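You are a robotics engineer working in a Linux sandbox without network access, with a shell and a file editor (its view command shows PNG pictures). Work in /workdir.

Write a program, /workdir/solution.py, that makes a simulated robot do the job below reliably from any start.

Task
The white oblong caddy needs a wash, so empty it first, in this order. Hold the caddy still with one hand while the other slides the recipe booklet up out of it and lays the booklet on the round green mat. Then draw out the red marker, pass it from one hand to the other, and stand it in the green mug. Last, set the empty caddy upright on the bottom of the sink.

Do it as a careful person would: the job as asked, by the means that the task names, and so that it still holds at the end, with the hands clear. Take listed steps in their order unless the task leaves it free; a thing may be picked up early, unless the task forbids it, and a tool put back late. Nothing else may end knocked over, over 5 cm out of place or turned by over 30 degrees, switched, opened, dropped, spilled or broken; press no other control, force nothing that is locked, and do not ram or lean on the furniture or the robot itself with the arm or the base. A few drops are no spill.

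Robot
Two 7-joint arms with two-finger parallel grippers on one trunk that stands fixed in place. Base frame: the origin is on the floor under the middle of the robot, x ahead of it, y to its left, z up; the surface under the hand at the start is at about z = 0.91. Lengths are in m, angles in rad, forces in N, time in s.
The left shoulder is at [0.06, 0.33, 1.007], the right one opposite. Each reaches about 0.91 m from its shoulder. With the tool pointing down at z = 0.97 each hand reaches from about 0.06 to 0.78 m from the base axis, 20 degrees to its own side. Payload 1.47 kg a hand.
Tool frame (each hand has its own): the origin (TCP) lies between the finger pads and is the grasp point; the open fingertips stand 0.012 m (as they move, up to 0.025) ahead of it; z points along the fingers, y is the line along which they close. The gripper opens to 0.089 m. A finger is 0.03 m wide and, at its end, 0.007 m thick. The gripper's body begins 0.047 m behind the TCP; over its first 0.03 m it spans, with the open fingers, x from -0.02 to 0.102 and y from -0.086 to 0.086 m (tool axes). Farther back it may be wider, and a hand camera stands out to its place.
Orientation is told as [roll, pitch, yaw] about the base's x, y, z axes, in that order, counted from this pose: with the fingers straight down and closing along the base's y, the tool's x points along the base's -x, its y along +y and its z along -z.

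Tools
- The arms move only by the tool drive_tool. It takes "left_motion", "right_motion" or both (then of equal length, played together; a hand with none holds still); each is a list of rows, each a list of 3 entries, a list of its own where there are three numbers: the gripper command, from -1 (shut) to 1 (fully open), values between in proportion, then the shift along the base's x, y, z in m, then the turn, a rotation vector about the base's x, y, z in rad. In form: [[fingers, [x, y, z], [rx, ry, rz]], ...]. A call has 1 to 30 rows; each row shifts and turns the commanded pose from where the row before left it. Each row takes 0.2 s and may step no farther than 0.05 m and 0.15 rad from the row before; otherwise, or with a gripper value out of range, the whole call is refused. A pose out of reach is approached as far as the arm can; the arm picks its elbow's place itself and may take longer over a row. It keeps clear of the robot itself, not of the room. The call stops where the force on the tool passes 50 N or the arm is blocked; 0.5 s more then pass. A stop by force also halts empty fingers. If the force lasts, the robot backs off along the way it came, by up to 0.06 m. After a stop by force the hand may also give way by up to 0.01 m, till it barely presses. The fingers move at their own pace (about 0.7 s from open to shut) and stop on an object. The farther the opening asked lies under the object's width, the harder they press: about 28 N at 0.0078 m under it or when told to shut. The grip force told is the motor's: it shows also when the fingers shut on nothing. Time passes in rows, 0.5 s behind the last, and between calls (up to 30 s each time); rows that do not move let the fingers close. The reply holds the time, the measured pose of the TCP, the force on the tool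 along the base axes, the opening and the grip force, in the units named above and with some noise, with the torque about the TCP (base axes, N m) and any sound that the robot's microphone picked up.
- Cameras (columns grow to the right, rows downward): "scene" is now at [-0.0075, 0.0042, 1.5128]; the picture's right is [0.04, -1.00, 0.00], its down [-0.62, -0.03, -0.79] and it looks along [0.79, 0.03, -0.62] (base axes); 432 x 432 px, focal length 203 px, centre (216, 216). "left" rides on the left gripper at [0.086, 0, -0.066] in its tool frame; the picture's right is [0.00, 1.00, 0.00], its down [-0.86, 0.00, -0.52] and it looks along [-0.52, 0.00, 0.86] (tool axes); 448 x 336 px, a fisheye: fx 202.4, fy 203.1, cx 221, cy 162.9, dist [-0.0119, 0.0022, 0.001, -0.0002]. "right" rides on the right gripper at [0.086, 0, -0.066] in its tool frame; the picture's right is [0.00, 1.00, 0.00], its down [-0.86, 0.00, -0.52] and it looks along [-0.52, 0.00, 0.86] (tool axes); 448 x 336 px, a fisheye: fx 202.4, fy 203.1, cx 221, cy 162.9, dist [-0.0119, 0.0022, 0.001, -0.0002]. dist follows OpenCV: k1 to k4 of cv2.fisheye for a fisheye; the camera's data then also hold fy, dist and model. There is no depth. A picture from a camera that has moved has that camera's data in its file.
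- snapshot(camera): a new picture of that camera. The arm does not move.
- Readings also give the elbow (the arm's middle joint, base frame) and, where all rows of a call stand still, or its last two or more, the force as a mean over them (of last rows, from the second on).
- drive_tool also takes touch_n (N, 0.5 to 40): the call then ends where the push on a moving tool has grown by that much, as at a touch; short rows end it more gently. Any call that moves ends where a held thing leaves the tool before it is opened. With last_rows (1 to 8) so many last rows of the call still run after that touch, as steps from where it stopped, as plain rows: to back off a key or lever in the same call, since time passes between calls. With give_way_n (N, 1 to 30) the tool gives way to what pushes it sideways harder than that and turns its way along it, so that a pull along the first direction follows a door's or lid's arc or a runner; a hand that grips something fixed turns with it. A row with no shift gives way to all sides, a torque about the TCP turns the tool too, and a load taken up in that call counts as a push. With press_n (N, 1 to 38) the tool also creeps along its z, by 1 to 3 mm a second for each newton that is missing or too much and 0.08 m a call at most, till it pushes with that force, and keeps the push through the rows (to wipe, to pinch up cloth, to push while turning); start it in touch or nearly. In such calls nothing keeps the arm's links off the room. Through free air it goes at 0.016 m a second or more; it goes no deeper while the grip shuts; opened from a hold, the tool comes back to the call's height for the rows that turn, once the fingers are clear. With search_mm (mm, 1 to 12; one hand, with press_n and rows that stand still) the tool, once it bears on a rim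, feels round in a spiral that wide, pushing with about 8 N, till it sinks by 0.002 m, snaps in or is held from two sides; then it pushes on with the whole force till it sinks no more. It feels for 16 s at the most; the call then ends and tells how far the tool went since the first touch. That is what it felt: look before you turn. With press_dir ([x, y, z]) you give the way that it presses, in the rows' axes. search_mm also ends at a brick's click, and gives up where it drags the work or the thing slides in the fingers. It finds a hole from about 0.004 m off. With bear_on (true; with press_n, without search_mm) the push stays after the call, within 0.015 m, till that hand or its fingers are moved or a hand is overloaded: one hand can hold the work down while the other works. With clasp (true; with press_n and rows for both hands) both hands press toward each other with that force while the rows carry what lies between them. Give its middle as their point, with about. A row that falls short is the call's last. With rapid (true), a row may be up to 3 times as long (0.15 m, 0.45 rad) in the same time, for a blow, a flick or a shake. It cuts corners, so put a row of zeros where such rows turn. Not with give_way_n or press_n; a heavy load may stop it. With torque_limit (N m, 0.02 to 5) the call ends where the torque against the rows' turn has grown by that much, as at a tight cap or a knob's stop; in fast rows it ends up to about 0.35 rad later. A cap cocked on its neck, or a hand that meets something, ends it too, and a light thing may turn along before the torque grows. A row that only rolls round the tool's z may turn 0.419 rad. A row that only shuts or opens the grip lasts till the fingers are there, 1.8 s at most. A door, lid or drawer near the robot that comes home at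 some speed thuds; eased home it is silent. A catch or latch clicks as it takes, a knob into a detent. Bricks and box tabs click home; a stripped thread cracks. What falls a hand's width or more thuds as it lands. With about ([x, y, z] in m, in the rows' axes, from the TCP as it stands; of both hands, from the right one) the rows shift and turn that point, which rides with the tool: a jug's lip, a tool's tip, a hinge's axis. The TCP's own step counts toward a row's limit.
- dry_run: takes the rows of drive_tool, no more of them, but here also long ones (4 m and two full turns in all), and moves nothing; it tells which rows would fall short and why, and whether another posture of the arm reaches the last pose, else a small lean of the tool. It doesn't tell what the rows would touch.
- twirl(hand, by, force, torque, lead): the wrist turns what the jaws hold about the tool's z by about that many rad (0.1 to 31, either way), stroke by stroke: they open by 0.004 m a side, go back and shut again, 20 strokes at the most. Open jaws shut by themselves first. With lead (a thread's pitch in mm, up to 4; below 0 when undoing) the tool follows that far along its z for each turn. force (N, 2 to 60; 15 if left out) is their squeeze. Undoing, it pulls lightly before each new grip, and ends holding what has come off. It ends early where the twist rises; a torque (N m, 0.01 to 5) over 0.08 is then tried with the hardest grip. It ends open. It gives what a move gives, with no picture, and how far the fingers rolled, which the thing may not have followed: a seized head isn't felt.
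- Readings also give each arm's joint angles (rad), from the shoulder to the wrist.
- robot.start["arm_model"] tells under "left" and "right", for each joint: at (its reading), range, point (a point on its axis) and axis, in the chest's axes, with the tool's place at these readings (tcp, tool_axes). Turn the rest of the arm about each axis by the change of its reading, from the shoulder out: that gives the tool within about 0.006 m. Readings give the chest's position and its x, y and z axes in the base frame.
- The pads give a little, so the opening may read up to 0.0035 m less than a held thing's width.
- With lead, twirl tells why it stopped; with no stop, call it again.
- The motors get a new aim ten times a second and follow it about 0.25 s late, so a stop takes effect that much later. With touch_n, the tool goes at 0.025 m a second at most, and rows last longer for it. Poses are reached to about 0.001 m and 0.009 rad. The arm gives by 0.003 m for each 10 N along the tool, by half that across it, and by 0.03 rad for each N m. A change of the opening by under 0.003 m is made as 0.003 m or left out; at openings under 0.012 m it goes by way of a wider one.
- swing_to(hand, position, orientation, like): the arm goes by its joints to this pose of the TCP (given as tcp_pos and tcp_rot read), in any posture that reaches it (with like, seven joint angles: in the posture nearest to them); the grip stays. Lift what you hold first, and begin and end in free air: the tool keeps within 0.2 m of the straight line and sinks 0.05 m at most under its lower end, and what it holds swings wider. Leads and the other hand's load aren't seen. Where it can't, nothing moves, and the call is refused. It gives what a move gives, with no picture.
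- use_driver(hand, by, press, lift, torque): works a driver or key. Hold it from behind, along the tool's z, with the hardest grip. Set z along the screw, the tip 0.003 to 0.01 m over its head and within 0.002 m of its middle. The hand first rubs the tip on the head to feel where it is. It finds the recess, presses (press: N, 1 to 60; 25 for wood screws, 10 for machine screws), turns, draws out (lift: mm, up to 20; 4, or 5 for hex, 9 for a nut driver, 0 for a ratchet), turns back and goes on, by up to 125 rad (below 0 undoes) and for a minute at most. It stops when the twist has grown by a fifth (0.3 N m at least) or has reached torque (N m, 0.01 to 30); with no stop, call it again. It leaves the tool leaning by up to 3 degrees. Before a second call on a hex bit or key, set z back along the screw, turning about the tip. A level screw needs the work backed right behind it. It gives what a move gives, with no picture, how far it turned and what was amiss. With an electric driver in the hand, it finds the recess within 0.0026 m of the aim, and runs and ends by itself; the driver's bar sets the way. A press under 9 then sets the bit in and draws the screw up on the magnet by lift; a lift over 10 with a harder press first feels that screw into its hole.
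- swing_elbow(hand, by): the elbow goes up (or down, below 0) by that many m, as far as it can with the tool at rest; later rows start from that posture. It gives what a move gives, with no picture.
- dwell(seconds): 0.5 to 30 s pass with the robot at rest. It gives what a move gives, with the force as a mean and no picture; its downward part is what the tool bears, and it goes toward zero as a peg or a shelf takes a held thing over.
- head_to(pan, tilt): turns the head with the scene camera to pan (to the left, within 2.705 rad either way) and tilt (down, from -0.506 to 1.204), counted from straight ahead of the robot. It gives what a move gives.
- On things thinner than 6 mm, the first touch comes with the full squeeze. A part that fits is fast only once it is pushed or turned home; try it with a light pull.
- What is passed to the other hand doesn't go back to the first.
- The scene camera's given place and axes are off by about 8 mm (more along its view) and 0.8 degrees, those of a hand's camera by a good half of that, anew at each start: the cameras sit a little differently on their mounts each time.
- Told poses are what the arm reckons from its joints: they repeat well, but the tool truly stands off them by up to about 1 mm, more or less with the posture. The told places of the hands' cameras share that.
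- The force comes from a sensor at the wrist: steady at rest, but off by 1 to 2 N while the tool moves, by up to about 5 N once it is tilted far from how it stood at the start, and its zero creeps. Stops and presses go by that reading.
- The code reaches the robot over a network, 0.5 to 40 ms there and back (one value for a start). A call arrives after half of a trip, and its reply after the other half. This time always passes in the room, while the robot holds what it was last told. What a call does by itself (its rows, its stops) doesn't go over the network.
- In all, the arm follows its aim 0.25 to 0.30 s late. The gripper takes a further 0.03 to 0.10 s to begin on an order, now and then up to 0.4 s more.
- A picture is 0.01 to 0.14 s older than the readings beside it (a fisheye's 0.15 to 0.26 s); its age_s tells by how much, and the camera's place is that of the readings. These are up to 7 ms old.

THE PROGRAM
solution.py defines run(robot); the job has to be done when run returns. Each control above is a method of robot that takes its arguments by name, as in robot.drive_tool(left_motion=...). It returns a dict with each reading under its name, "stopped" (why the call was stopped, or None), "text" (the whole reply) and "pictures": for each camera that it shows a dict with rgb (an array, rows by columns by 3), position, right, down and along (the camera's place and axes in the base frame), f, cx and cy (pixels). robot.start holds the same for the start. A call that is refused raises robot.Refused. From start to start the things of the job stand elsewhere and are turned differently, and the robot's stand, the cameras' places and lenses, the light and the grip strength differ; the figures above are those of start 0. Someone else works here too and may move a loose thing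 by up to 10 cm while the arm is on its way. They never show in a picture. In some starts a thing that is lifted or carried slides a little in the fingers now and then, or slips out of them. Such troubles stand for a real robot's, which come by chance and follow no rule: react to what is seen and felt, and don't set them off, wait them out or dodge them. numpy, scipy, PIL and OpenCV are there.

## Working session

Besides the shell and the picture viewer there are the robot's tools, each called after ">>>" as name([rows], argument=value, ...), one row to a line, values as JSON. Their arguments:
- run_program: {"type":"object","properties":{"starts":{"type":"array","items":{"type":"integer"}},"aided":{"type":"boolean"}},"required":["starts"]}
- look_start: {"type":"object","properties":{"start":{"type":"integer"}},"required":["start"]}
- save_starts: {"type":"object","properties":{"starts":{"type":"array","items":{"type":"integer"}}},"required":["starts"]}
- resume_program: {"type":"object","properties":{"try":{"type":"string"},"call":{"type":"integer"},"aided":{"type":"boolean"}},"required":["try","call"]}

Start 0 reads:
time: 0.0
left_tcp_pos: [0.3184, 0.0364, 1.1598]
left_tcp_rot: [0.0, 0.0, 0.0]
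left_wrist_force: [0.0, 0.0, 0.0]
left_moment: [0.0, 0.0, 0.0]
left_width: 0.0888
left_grip_force: 0.0
left_joint angles: [0.759, -0.248, 0.073, 1.744, 0.017, 1.646, -2.311]
left_elbow: [0.042, 0.342, 1.304]
right_tcp_pos: [0.3429, -0.1898, 1.2106]
right_tcp_rot: [-0.002, 0.0, 0.0]
right_wrist_force: [0.0, 0.0, 0.0]
right_moment: [0.0, 0.0, 0.0]
right_width: 0.0888
right_grip_force: 0.1
right_joint angles: [1.201, -0.501, -0.457, 1.73, -0.225, 1.862, -2.414]
right_elbow: [0.0461, -0.431, 1.2869]
chest position: [0.0001, -0.0, 1.0068]
chest axes: [[1.0, 0.0, 0.0], [0.0, 1.0, 0.0], [0.0, 0.0, 1.0]]
head pan, tilt: [0.044, 0.663]
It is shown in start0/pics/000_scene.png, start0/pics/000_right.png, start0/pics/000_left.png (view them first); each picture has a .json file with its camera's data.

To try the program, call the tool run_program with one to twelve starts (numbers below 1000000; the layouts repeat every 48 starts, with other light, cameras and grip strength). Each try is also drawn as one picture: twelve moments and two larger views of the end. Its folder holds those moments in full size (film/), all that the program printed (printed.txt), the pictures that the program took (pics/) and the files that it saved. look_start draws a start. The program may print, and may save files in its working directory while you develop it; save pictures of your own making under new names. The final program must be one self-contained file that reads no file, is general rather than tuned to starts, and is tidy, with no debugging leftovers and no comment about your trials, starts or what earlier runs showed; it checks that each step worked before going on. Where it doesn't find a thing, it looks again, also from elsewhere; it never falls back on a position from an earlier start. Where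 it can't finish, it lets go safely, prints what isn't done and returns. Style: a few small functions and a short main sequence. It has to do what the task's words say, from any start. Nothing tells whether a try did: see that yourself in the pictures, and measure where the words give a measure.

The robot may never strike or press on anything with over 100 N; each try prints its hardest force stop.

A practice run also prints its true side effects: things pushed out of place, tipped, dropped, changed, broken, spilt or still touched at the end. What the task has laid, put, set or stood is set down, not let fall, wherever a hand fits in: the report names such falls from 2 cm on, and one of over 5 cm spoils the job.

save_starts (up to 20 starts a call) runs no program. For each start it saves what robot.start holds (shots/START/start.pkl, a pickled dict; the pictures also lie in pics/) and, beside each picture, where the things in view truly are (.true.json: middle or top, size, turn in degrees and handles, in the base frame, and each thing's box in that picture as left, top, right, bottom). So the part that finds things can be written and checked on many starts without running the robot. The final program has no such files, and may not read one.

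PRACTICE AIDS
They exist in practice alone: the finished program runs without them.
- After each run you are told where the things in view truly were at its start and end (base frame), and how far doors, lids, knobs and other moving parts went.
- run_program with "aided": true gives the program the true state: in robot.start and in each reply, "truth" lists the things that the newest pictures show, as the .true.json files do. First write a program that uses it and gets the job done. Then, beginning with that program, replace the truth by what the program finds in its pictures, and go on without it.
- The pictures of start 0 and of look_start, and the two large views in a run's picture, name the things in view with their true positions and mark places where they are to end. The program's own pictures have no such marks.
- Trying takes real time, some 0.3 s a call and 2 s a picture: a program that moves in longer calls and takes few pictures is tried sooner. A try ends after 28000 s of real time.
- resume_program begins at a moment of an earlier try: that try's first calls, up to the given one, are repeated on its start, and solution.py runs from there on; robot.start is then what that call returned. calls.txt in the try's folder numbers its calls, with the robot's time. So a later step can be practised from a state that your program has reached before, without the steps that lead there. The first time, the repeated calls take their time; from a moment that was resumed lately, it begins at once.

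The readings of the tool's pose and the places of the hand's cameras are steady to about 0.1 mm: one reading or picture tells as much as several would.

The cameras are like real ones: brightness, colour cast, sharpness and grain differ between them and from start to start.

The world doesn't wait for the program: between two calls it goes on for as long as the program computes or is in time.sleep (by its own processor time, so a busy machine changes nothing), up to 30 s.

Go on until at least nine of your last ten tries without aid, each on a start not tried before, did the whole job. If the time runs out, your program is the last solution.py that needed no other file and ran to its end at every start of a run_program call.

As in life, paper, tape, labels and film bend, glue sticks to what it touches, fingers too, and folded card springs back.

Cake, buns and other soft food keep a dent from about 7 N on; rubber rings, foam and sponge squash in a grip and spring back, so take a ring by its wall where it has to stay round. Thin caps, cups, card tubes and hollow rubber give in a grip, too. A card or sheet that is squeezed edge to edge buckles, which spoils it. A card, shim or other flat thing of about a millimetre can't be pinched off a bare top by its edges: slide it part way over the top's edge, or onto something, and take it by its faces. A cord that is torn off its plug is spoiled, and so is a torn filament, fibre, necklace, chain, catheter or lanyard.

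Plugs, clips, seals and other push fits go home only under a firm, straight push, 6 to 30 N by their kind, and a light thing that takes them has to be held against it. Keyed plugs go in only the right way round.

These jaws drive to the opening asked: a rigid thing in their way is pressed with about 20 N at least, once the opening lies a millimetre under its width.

```bash
cd /workdir; ls -laR . | head -50; cat start0/pics/*.json; nproc; free -g; python3 -V; pip list 2>/dev/null | head -80
```

```text
.:
total 16
drwxr-xr-x  4 agent agent 4096 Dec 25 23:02 .
drwxr-xr-x 22 root  root  4096 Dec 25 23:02 ..
drwxr-xr-x  2 agent agent 4096 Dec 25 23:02 pics
drwxr-xr-x  3 agent agent 4096 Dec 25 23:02 start0

./pics:
total 8
drwxr-xr-x 2 agent agent 4096 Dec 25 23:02 .
drwxr-xr-x 4 agent agent 4096 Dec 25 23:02 ..

./start0:
total 12
drwxr-xr-x 3 agent agent 4096 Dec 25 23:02 .
drwxr-xr-x 4 agent agent 4096 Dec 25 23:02 ..
drwxr-xr-x 2 agent agent 4096 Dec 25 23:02 pics

./start0/pics:
total 708
drwxr-xr-x 2 agent agent   4096 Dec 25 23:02 .
drwxr-xr-x 3 agent agent   4096 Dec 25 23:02 ..
-rw-r--r-- 1 agent agent    271 Jan  1  1970 000_left.json
-rw-r--r-- 1 agent agent 193188 Jan  1  1970 000_left.png
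-rw-r--r-- 1 agent agent    272 Jan  1  1970 000_right.json
-rw-r--r-- 1 agent agent 236091 Jan  1  1970 000_right.png
-rw-r--r-- 1 agent agent    196 Jan  1  1970 000_scene.json
-rw-r--r-- 1 agent agent 269740 Jan  1  1970 000_scene.png
{"position": [0.2316, 0.0367, 1.2264], "right": [0.0004, 1.0, 0.0018], "down": [0.8558, -0.0013, 0.5174], "along": [0.5174, 0.0012, -0.8558], "f": 202.4, "cx": 221.0, "cy": 162.9, "fy": 203.1, "dist": [-0.0119, 0.0022, 0.001, -0.0002], "model": "fisheye", "age_s": 0.223}{"position": [0.2561, -0.1899, 1.277], "right": [0.0011, 1.0, 0.0004], "down": [0.8554, -0.0012, 0.5179], "along": [0.5179, -0.0002, -0.8554], "f": 202.4, "cx": 221.0, "cy": 162.9, "fy": 203.1, "dist": [-0.0119, 0.0022, 0.001, -0.0002], "model": "fisheye", "age_s": 0.239}{"position": [-0.0075, 0.0042, 1.5128], "right": [0.044, -0.999, 0.0], "down": [-0.6151, -0.0271, -0.788], "along": [0.7872, 0.0347, -0.6157], "f": 202.6, "cx": 216.0, "cy": 216.0, "age_s": 0.022}2
               total        used        free      shared  buff/cache   available
Mem:               3           0           3           0           0           3
Swap:              0           0           0
Python 3.13.15
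```

View /workdir/start0/pics/000_scene.png

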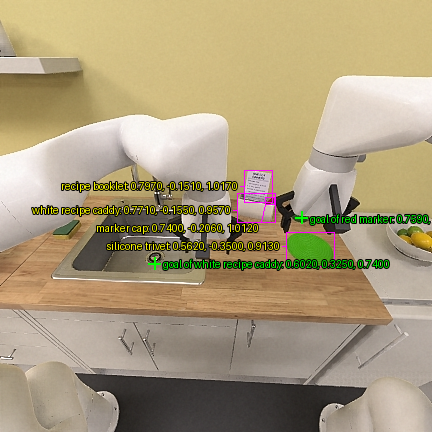

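View /workdir/start0/pics/000_right.png

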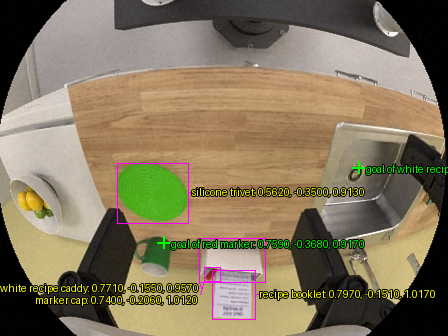

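View /workdir/start0/pics/000_left.png

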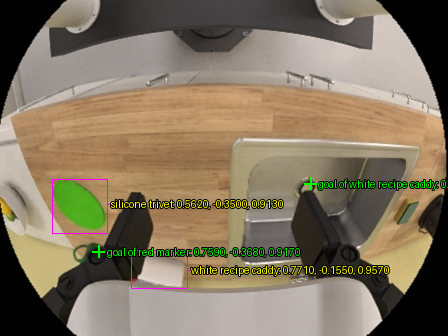

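>>> save_starts(starts=[0,1,2,3,4,5,6,7,8,9,10,11,12,13,14,15,16,17,18,19])

```text
shots/0: start.pkl, pics/000_scene.true.json, pics/000_right.true.json, pics/000_left.true.json
shots/1: start.pkl, pics/000_scene.true.json, pics/000_right.true.json, pics/000_left.true.json
shots/2: start.pkl, pics/000_scene.true.json, pics/000_right.true.json, pics/000_left.true.json
shots/3: start.pkl, pics/000_scene.true.json, pics/000_right.true.json, pics/000_left.true.json
shots/4: start.pkl, pics/000_scene.true.json, pics/000_right.true.json, pics/000_left.true.json
shots/5: start.pkl, pics/000_scene.true.json, pics/000_right.true.json, pics/000_left.true.json
shots/6: start.pkl, pics/000_scene.true.json, pics/000_right.true.json, pics/000_left.true.json
shots/7: start.pkl, pics/000_scene.true.json, pics/000_right.true.json, pics/000_left.true.json
shots/8: start.pkl, pics/000_scene.true.json, pics/000_right.true.json, pics/000_left.true.json
shots/9: start.pkl, pics/000_scene.true.json, pics/000_right.true.json, pics/000_left.true.json
shots/10: start.pkl, pics/000_scene.true.json, pics/000_right.true.json, pics/000_left.true.json
shots/11: start.pkl, pics/000_scene.true.json, pics/000_right.true.json, pics/000_left.true.json
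shots/12: start.pkl, pics/000_scene.true.json, pics/000_right.true.json, pics/000_left.true.json
shots/13: start.pkl, pics/000_scene.true.json, pics/000_right.true.json, pics/000_left.true.json
shots/14: start.pkl, pics/000_scene.true.json, pics/000_right.true.json, pics/000_left.true.json
shots/15: start.pkl, pics/000_scene.true.json, pics/000_right.true.json, pics/000_left.true.json
shots/16: start.pkl, pics/000_scene.true.json, pics/000_right.true.json, pics/000_left.true.json
shots/17: start.pkl, pics/000_scene.true.json, pics/000_right.true.json, pics/000_left.true.json
shots/18: start.pkl, pics/000_scene.true.json, pics/000_right.true.json, pics/000_left.true.json
shots/19: start.pkl, pics/000_scene.true.json, pics/000_right.true.json, pics/000_left.true.json
```

>>> look_start(start=1)

```text
time: 0.0
left_tcp_pos: [0.3542, 0.1675, 1.2098]
left_tcp_rot: [0.0, 0.002, 0.0]
left_wrist_force: [0.0, 0.0, 0.0]
left_moment: [0.0, 0.0, 0.0]
left_width: 0.0888
left_grip_force: 0.0
left_joint angles: [0.925, -0.38, -0.291, 1.686, -0.11, 1.82, -2.515]
left_elbow: [0.035, 0.3891, 1.2981]
right_tcp_pos: [0.369, -0.1312, 1.1929]
right_tcp_rot: [0.0, 0.0, 0.0]
right_wrist_force: [0.0, 0.0, 0.0]
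right_moment: [0.0, 0.0, 0.0]
right_width: 0.0888
right_grip_force: 0.0
right_joint angles: [1.047, -0.311, -0.36, 1.677, -0.11, 1.756, -2.457]
right_elbow: [0.0549, -0.3759, 1.3011]
chest position: [-0.0, -0.0001, 1.0069]
chest axes: [[1.0, 0.0, 0.0], [0.0, 1.0, 0.0], [0.0, 0.0, 1.0]]
head pan, tilt: [0.049, 0.709]
pictures: runs/002_start1/pics/000_scene.png, runs/002_start1/pics/000_right.png, runs/002_start1/pics/000_left.png
```

>>> save_starts(starts=[20,21,22,23,24,25,26,27,28,29,30,31,32,33,34,35,36,37,38,39])

```text
shots/20: start.pkl, pics/000_scene.true.json, pics/000_right.true.json, pics/000_left.true.json
shots/21: start.pkl, pics/000_scene.true.json, pics/000_right.true.json, pics/000_left.true.json
shots/22: start.pkl, pics/000_scene.true.json, pics/000_right.true.json, pics/000_left.true.json
shots/23: start.pkl, pics/000_scene.true.json, pics/000_right.true.json, pics/000_left.true.json
shots/24: start.pkl, pics/000_scene.true.json, pics/000_right.true.json, pics/000_left.true.json
shots/25: start.pkl, pics/000_scene.true.json, pics/000_right.true.json, pics/000_left.true.json
shots/26: start.pkl, pics/000_scene.true.json, pics/000_right.true.json, pics/000_left.true.json
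shots/27: start.pkl, pics/000_scene.true.json, pics/000_right.true.json, pics/000_left.true.json
shots/28: start.pkl, pics/000_scene.true.json, pics/000_right.true.json, pics/000_left.true.json
shots/29: start.pkl, pics/000_scene.true.json, pics/000_right.true.json, pics/000_left.true.json
shots/30: start.pkl, pics/000_scene.true.json, pics/000_right.true.json, pics/000_left.true.json
shots/31: start.pkl, pics/000_scene.true.json, pics/000_right.true.json, pics/000_left.true.json
shots/32: start.pkl, pics/000_scene.true.json, pics/000_right.true.json, pics/000_left.true.json
shots/33: start.pkl, pics/000_scene.true.json, pics/000_right.true.json, pics/000_left.true.json
shots/34: start.pkl, pics/000_scene.true.json, pics/000_right.true.json, pics/000_left.true.json
shots/35: start.pkl, pics/000_scene.true.json, pics/000_right.true.json, pics/000_left.true.json
shots/36: start.pkl, pics/000_scene.true.json, pics/000_right.true.json, pics/000_left.true.json
shots/37: start.pkl, pics/000_scene.true.json, pics/000_right.true.json, pics/000_left.true.json
shots/38: start.pkl, pics/000_scene.true.json, pics/000_right.true.json, pics/000_left.true.json
shots/39: start.pkl, pics/000_scene.true.json, pics/000_right.true.json, pics/000_left.true.json
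```

>>> save_starts(starts=[40,41,42,43,44,45,46,47])

```text
shots/40: start.pkl, pics/000_scene.true.json, pics/000_right.true.json, pics/000_left.true.json
shots/41: start.pkl, pics/000_scene.true.json, pics/000_right.true.json, pics/000_left.true.json
shots/42: start.pkl, pics/000_scene.true.json, pics/000_right.true.json, pics/000_left.true.json
shots/43: start.pkl, pics/000_scene.true.json, pics/000_right.true.json, pics/000_left.true.json
shots/44: start.pkl, pics/000_scene.true.json, pics/000_right.true.json, pics/000_left.true.json
shots/45: start.pkl, pics/000_scene.true.json, pics/000_right.true.json, pics/000_left.true.json
shots/46: start.pkl, pics/000_scene.true.json, pics/000_right.true.json, pics/000_left.true.json
shots/47: start.pkl, pics/000_scene.true.json, pics/000_right.true.json, pics/000_left.true.json
```

```bash
cd /workdir; ls -R shots/0; cat shots/0/pics/*.true.json; python3 -c "
import pickle
d=pickle.load(open('shots/0/start.pkl','rb'))
for k,v in d.items():
    if k=='pictures':
        for c,p in v.items(): print(c,{a:(b if a!='rgb' else b.shape) for a,b in p.items()})
    else: print(k,repr(v))
"
```

```text
shots/0:
pics
start.pkl

shots/0/pics:
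000_left.json
000_left.png
000_left.true.json
000_right.json
000_right.png
000_right.true.json
000_scene.json
000_scene.png
000_scene.true.json
{"time_s": 0.0, "things": [{"name": "white recipe caddy", "centre": [0.771, -0.155, 0.957], "size": [0.165, 0.058, 0.094], "yaw": -107.0, "tilt": 0, "foot_top_z": [0.91, 1.004], "box": [131, 250, 187, 288]}, {"name": "recipe booklet", "centre": [0.797, -0.151, 1.017], "size": [0.105, 0.006, 0.205], "yaw": -107.0, "tilt": 11, "foot_top_z": [0.916, 1.118]}, {"name": "green trivet", "top": [0.562, -0.35, 0.916], "size": [0.13, 0.13], "yaw": 90.0}, {"name": "mug", "top": [0.759, -0.368, 0.917], "size": [0.051, 0.051], "yaw": -135.0}, {"name": "sink bowl inside", "top": [0.602, 0.325, 0.74], "size": [0.436, 0.346], "yaw": -90.0}, {"name": "silicone trivet", "centre": [0.562, -0.35, 0.913], "size": [0.179, 0.179, 0.006], "yaw": 90.0, "tilt": 0, "foot_top_z": [0.91, 0.916], "box": [52, 179, 107, 233]}, {"name": "marker cap", "centre": [0.74, -0.206, 1.012], "size": [0.015, 0.015, 0.049], "yaw": -107.0, "tilt": 32, "foot_top_z": [0.987, 1.036]}]}{"time_s": 0.0, "things": [{"name": "white recipe caddy", "centre": [0.771, -0.155, 0.957], "size": [0.165, 0.058, 0.094], "yaw": -107.0, "tilt": 0, "foot_top_z": [0.91, 1.004], "box": [199, 238, 265, 282]}, {"name": "recipe booklet", "centre": [0.797, -0.151, 1.017], "size": [0.105, 0.006, 0.205], "yaw": -107.0, "tilt": 11, "foot_top_z": [0.916, 1.118], "box": [212, 270, 255, 319]}, {"name": "green trivet", "top": [0.562, -0.35, 0.916], "size": [0.13, 0.13], "yaw": 90.0}, {"name": "mug", "top": [0.759, -0.368, 0.917], "size": [0.051, 0.051], "yaw": -135.0}, {"name": "sink bowl inside", "top": [0.602, 0.325, 0.74], "size": [0.436, 0.346], "yaw": -90.0}, {"name": "silicone trivet", "centre": [0.562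, -0.35, 0.913], "size": [0.179, 0.179, 0.006], "yaw": 90.0, "tilt": 0, "foot_top_z": [0.91, 0.916], "box": [117, 163, 188, 223]}, {"name": "marker cap", "centre": [0.74, -0.206, 1.012], "size": [0.015, 0.015, 0.049], "yaw": -107.0, "tilt": 32, "foot_top_z": [0.987, 1.036], "box": [204, 267, 220, 281]}]}{"time_s": 0.0, "things": [{"name": "white recipe caddy", "centre": [0.771, -0.155, 0.957], "size": [0.165, 0.058, 0.094], "yaw": -107.0, "tilt": 0, "foot_top_z": [0.91, 1.004], "box": [237, 193, 275, 222]}, {"name": "recipe booklet", "centre": [0.797, -0.151, 1.017], "size": [0.105, 0.006, 0.205], "yaw": -107.0, "tilt": 11, "foot_top_z": [0.916, 1.118], "box": [244, 170, 272, 202]}, {"name": "green trivet", "top": [0.562, -0.35, 0.916], "size": [0.13, 0.13], "yaw": 90.0}, {"name": "mug", "top": [0.759, -0.368, 0.917], "size": [0.051, 0.051], "yaw": -135.0}, {"name": "sink bowl inside", "top": [0.602, 0.325, 0.74], "size": [0.436, 0.346], "yaw": -90.0}, {"name": "silicone trivet", "centre": [0.562, -0.35, 0.913], "size": [0.179, 0.179, 0.006], "yaw": 90.0, "tilt": 0, "foot_top_z": [0.91, 0.916], "box": [286, 232, 334, 266]}, {"name": "marker cap", "centre": [0.74, -0.206, 1.012], "size": [0.015, 0.015, 0.049], "yaw": -107.0, "tilt": 32, "foot_top_z": [0.987, 1.036], "box": [265, 197, 274, 204]}]}stopped None
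text 'time: 0.0\nleft_tcp_pos: [0.3184, 0.0364, 1.1598]\nleft_tcp_rot: [0.0, 0.0, 0.0]\nleft_wrist_force: [0.0, 0.0, 0.0]\nleft_moment: [0.0, 0.0, 0.0]\nleft_width: 0.0888\nleft_grip_force: 0.0\nleft_joint angles: [0.759, -0.248, 0.073, 1.744, 0.017, 1.646, -2.311]\nleft_elbow: [0.042, 0.342, 1.304]\nright_tcp_pos: [0.3429, -0.1898, 1.2106]\nright_tcp_rot: [-0.002, 0.0, 0.0]\nright_wrist_force: [0.0, 0.0, 0.0]\nright_moment: [0.0, 0.0, 0.0]\nright_width: 0.0888\nright_grip_force: 0.1\nright_joint angles: [1.201, -0.501, -0.457, 1.73, -0.225, 1.862, -2.414]\nright_elbow: [0.0461, -0.431, 1.2869]\nchest position: [0.0001, -0.0, 1.0068]\nchest axes: [[1.0, 0.0, 0.0], [0.0, 1.0, 0.0], [0.0, 0.0, 1.0]]\nhead pan, tilt: [0.044, 0.663]'
time 0.0
left_tcp_pos [0.3184, 0.0364, 1.1598]
left_tcp_rot [0.0, 0.0, 0.0]
left_wrist_force [0.0, 0.0, 0.0]
left_moment [0.0, 0.0, 0.0]
left_width 0.0888
left_grip_force 0.0
left_joint angles [0.759, -0.248, 0.073, 1.744, 0.017, 1.646, -2.311]
left_elbow [0.042, 0.342, 1.304]
right_tcp_pos [0.3429, -0.1898, 1.2106]
right_tcp_rot [-0.002, 0.0, 0.0]
right_wrist_force [0.0, 0.0, 0.0]
right_moment [0.0, 0.0, 0.0]
right_width 0.0888
right_grip_force 0.1
right_joint angles [1.201, -0.501, -0.457, 1.73, -0.225, 1.862, -2.414]
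right_elbow [0.0461, -0.431, 1.2869]
chest position [0.0001, -0.0, 1.0068]
chest axes [[1.0, 0.0, 0.0], [0.0, 1.0, 0.0], [0.0, 0.0, 1.0]]
head pan, tilt [0.044, 0.663]
scene {'position': array([-0.0075,  0.0042,  1.5128]), 'right': array([ 0.044, -0.999,  0.   ]), 'down': array([-0.6151, -0.0271, -0.788 ]), 'along': array([ 0.7872,  0.0347, -0.6157]), 'f': 202.6, 'cx': 216.0, 'cy': 216.0, 'age_s': 0.022, 'rgb': (432, 432, 3)}
right {'position': array([ 0.2561, -0.1899,  1.277 ]), 'right': array([1.1e-03, 1.0e+00, 4.0e-04]), 'down': array([ 0.8554, -0.0012,  0.5179]), 'along': array([ 5.179e-01, -2.000e-04, -8.554e-01]), 'f': 202.4, 'cx': 221.0, 'cy': 162.9, 'fy': 203.1, 'dist': array([-0.0119,  0.0022,  0.001 , -0.0002]), 'model': 'fisheye', 'age_s': 0.239, 'rgb': (336, 448, 3)}
left {'position': array([0.2316, 0.0367, 1.2264]), 'right': array([4.0e-04, 1.0e+00, 1.8e-03]), 'down': array([ 0.8558, -0.0013,  0.5174]), 'along': array([ 0.5174,  0.0012, -0.8558]), 'f': 202.4, 'cx': 221.0, 'cy': 162.9, 'fy': 203.1, 'dist': array([-0.0119,  0.0022,  0.001 , -0.0002]), 'model': 'fisheye', 'age_s': 0.223, 'rgb': (336, 448, 3)}
arm_model {'left': {'at': [0.75869, -0.24836, 0.07365, 1.74376, 0.01833, 1.64532, -2.31012], 'range': [[-3.05433, 3.05433], [-2.02458, 2.05949], [-3.05433, 3.05433], [-0.05236, 3.15905], [-3.05433, 3.05433], [-1.65806, 3.10669], [-3.05433, 3.05433]], 'point': [[0.06, 0.33, 0.0], [0.06, 0.33, 0.0], [0.0077, 0.3795, 0.284], [0.0419, 0.3418, 0.2969], [0.2671, 0.0928, 0.3997], [0.2671, 0.0928, 0.3997], [0.3183, 0.0366, 0.3027]], 'axis': [[0.0, 0.0, -1.0], [0.6879, 0.7258, 0.0], [0.1783, -0.1691, -0.9693], [0.7379, 0.6747, 0.0181], [-0.6719, 0.7368, -0.0746], [0.7389, 0.6738, -0.0001], [0.0, 0.0002, 1.0]], 'slides': [False, False, False, False, False, False, False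], 'tcp': [0.3183, 0.0366, 0.1529], 'tool_axes': [[-1.0, -0.0001, 0.0], [-0.0001, 1.0, -0.0002], [0.0, -0.0002, -1.0]]}, 'right': {'at': [1.20044, -0.50056, -0.45763, 1.72892, -0.2248, 1.86262, -2.41431], 'range': [[-3.05433, 3.05433], [-2.02458, 2.05949], [-3.05433, 3.05433], [-0.05236, 3.15905], [-3.05433, 3.05433], [-1.65806, 3.10669], [-3.05433, 3.05433]], 'point': [[0.06, -0.33, 0.0], [0.06, -0.33, 0.0], [0.0091, -0.4611, 0.2571], [0.0457, -0.431, 0.2797], [0.2859, -0.24, 0.4504], [0.2859, -0.24, 0.4504], [0.3428, -0.1897, 0.3533]], 'axis': [[0.0, 0.0, 1.0], [-0.9322, 0.3619, 0.0], [-0.1737, -0.4474, 0.8773], [-0.6959, 0.6861, 0.2121], [0.7154, 0.637, 0.2871], [-0.6646, 0.7472, -0.0015], [0.0006, -0.0016, -1.0]], 'slides': [False, False, False, False, False, False, False], 'tcp': [0.3429, -0.1899, 0.2035], 'tool_axes': [[-1.0, 0.0003, -0.0006], [0.0003, 1.0, -0.0016], [0.0006, -0.0016, -1.0]]}}
```

```bash
cd /workdir; cat > lay.py <<'E'
import json,pickle,glob
for s in range(48):
    T={}
    for f in glob.glob(f'shots/{s}/pics/*.true.json'):
        for t in json.load(open(f))['things']: T[t['name']]=t
    d=pickle.load(open(f'shots/{s}/start.pkl','rb'))
    o=f'{s:2d} '
    for n in sorted(T):
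        t=T[n]
        if n=='green trivet': continue
        o+=f"| {n[:9]} {t.get('centre',t.get('top'))} y{t['yaw']:.0f} t{t.get('tilt','')} "
    print(o)
import collections
S=collections.defaultdict(collections.Counter)
for f in glob.glob(f'shots/*/pics/*.true.json'):
    for t in json.load(open(f))['things']: S[t['name']][tuple(t['size'])]+=1
for k,v in S.items(): print(k,dict(v))
E
python3 lay.py; python3 -c "
import numpy,scipy,cv2,PIL;print(numpy.__version__,scipy.__version__,cv2.__version__,PIL.__version__)
import importlib
for m in 'matplotlib sklearn torch skimage numba mujoco'.split():
    print(m, importlib.util.find_spec(m) is not None)
"; which gcc g++ cc
```

```text
 0 | marker ca [0.74, -0.206, 1.012] y-107 t32 | mug [0.759, -0.368, 0.917] y-135 t | recipe bo [0.797, -0.151, 1.017] y-107 t11 | silicone  [0.562, -0.35, 0.913] y90 t0 | sink bowl [0.602, 0.325, 0.74] y-90 t | white rec [0.771, -0.155, 0.957] y-107 t0 
 1 | marker ca [0.442, 0.064, 1.012] y119 t32 | mug [0.736, -0.088, 0.957] y-54 t0 | recipe bo [0.442, -0.016, 1.017] y119 t11 | silicone  [0.488, -0.25, 0.913] y90 t0 | sink bowl [0.702, 0.425, 0.74] y-90 t | white rec [0.457, 0.006, 0.957] y119 t0 
 2 | marker ca [0.392, -0.158, 1.012] y-106 t32 | mug [0.836, -0.025, 0.917] y-70 t | recipe bo [0.448, -0.102, 1.017] y-106 t11 | silicone  [0.424, -0.3, 0.913] y90 t0 | sink bowl [0.652, 0.375, 0.74] y-90 t | white rec [0.422, -0.107, 0.957] y-106 t0 
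 3 | marker ca [0.295, 0.031, 1.012] y175 t32 | mug [0.533, -0.131, 0.957] y88 t0 | recipe bo [0.361, -0.013, 1.017] y174 t11 | silicone  [0.391, -0.3, 0.913] y90 t0 | sink bowl [0.602, 0.375, 0.74] y-90 t | white rec [0.351, 0.011, 0.957] y174 t0 
 4 | marker ca [0.409, -0.118, 1.012] y-40 t32 | mug [0.564, -0.012, 0.957] y90 t0 | recipe bo [0.381, -0.043, 1.017] y-41 t11 | red marke [0.386, -0.097, 0.962] y-40 t32 | silicone  [0.599, -0.3, 0.913] y90 t0 | sink bowl [0.602, 0.375, 0.74] y-90 t | white rec [0.375, -0.069, 0.957] y-41 t0 
 5 | marker ca [0.415, -0.083, 1.012] y-58 t32 | mug [0.617, -0.022, 0.957] y113 t0 | recipe bo [0.411, -0.003, 1.017] y-58 t11 | red marke [0.398, -0.056, 0.962] y-58 t32 | silicone  [0.402, -0.25, 0.913] y90 t0 | sink bowl [0.602, 0.425, 0.74] y-90 t | white rec [0.397, -0.026, 0.957] y-58 t0 
 6 | marker ca [0.558, -0.031, 1.012] y126 t32 | mug [0.791, -0.008, 0.917] y158 t | recipe bo [0.568, -0.11, 1.017] y126 t11 | sink bowl [0.652, 0.375, 0.74] y-90 t | white rec [0.58, -0.086, 0.957] y126 t0 
 7 | marker ca [0.698, -0.003, 1.012] y125 t32 | mug [0.91, -0.27, 0.917] y-80 t | recipe bo [0.707, -0.082, 1.017] y125 t11 | sink bowl [0.702, 0.325, 0.74] y-90 t | white rec [0.719, -0.059, 0.957] y125 t0 
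2.3.5 1.16.1 4.12.0 12.3.0
matplotlib False
sklearn False
torch False
skimage False
numba False
mujoco TrueTraceback (most recent call last):
  File "/workdir/lay.py", line 11, in <module>
    o+=f"| {n[:9]} {t.get('centre',t.get('top'))} y{t['yaw']:.0f} t{t.get('tilt','')} "
                                                    ~^^^^^^^
KeyError: 'yaw'
which: no gcc in (/usr/local/sbin:/usr/local/bin:/usr/sbin:/usr/bin:/sbin:/bin)
which: no g++ in (/usr/local/sbin:/usr/local/bin:/usr/sbin:/usr/bin:/sbin:/bin)
which: no cc in (/usr/local/sbin:/usr/local/bin:/usr/sbin:/usr/bin:/sbin:/bin)
```

```bash
cd /workdir; mkdir -p v; cat > mont.py <<'E'
import sys,pickle,numpy as np
from PIL import Image,ImageDraw
cam=sys.argv[1]; ss=[int(a) for a in sys.argv[2].split(',')]; nc=int(sys.argv[3])
ims=[]
for s in ss:
    d=pickle.load(open(f'shots/{s}/start.pkl','rb'))
    im=Image.fromarray(d['pictures'][cam]['rgb']); ImageDraw.Draw(im).text((3,3),str(s),fill=(255,0,0)); ims.append(im)
w,h=ims[0].size
M=Image.new('RGB',(w*nc,h*((len(ims)+nc-1)//nc)))
for i,im in enumerate(ims): M.paste(im,((i%nc)*w,(i//nc)*h))
M.save(sys.argv[4])
E
python3 mont.py scene 0,1,2,3,4,5,6,7,8,9,10,11 4 v/m0.png;python3 mont.py right 0,1,2,3,4,5,6,7,8,9,10,11 4 v/m1.png
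```

```text
(no output)
```

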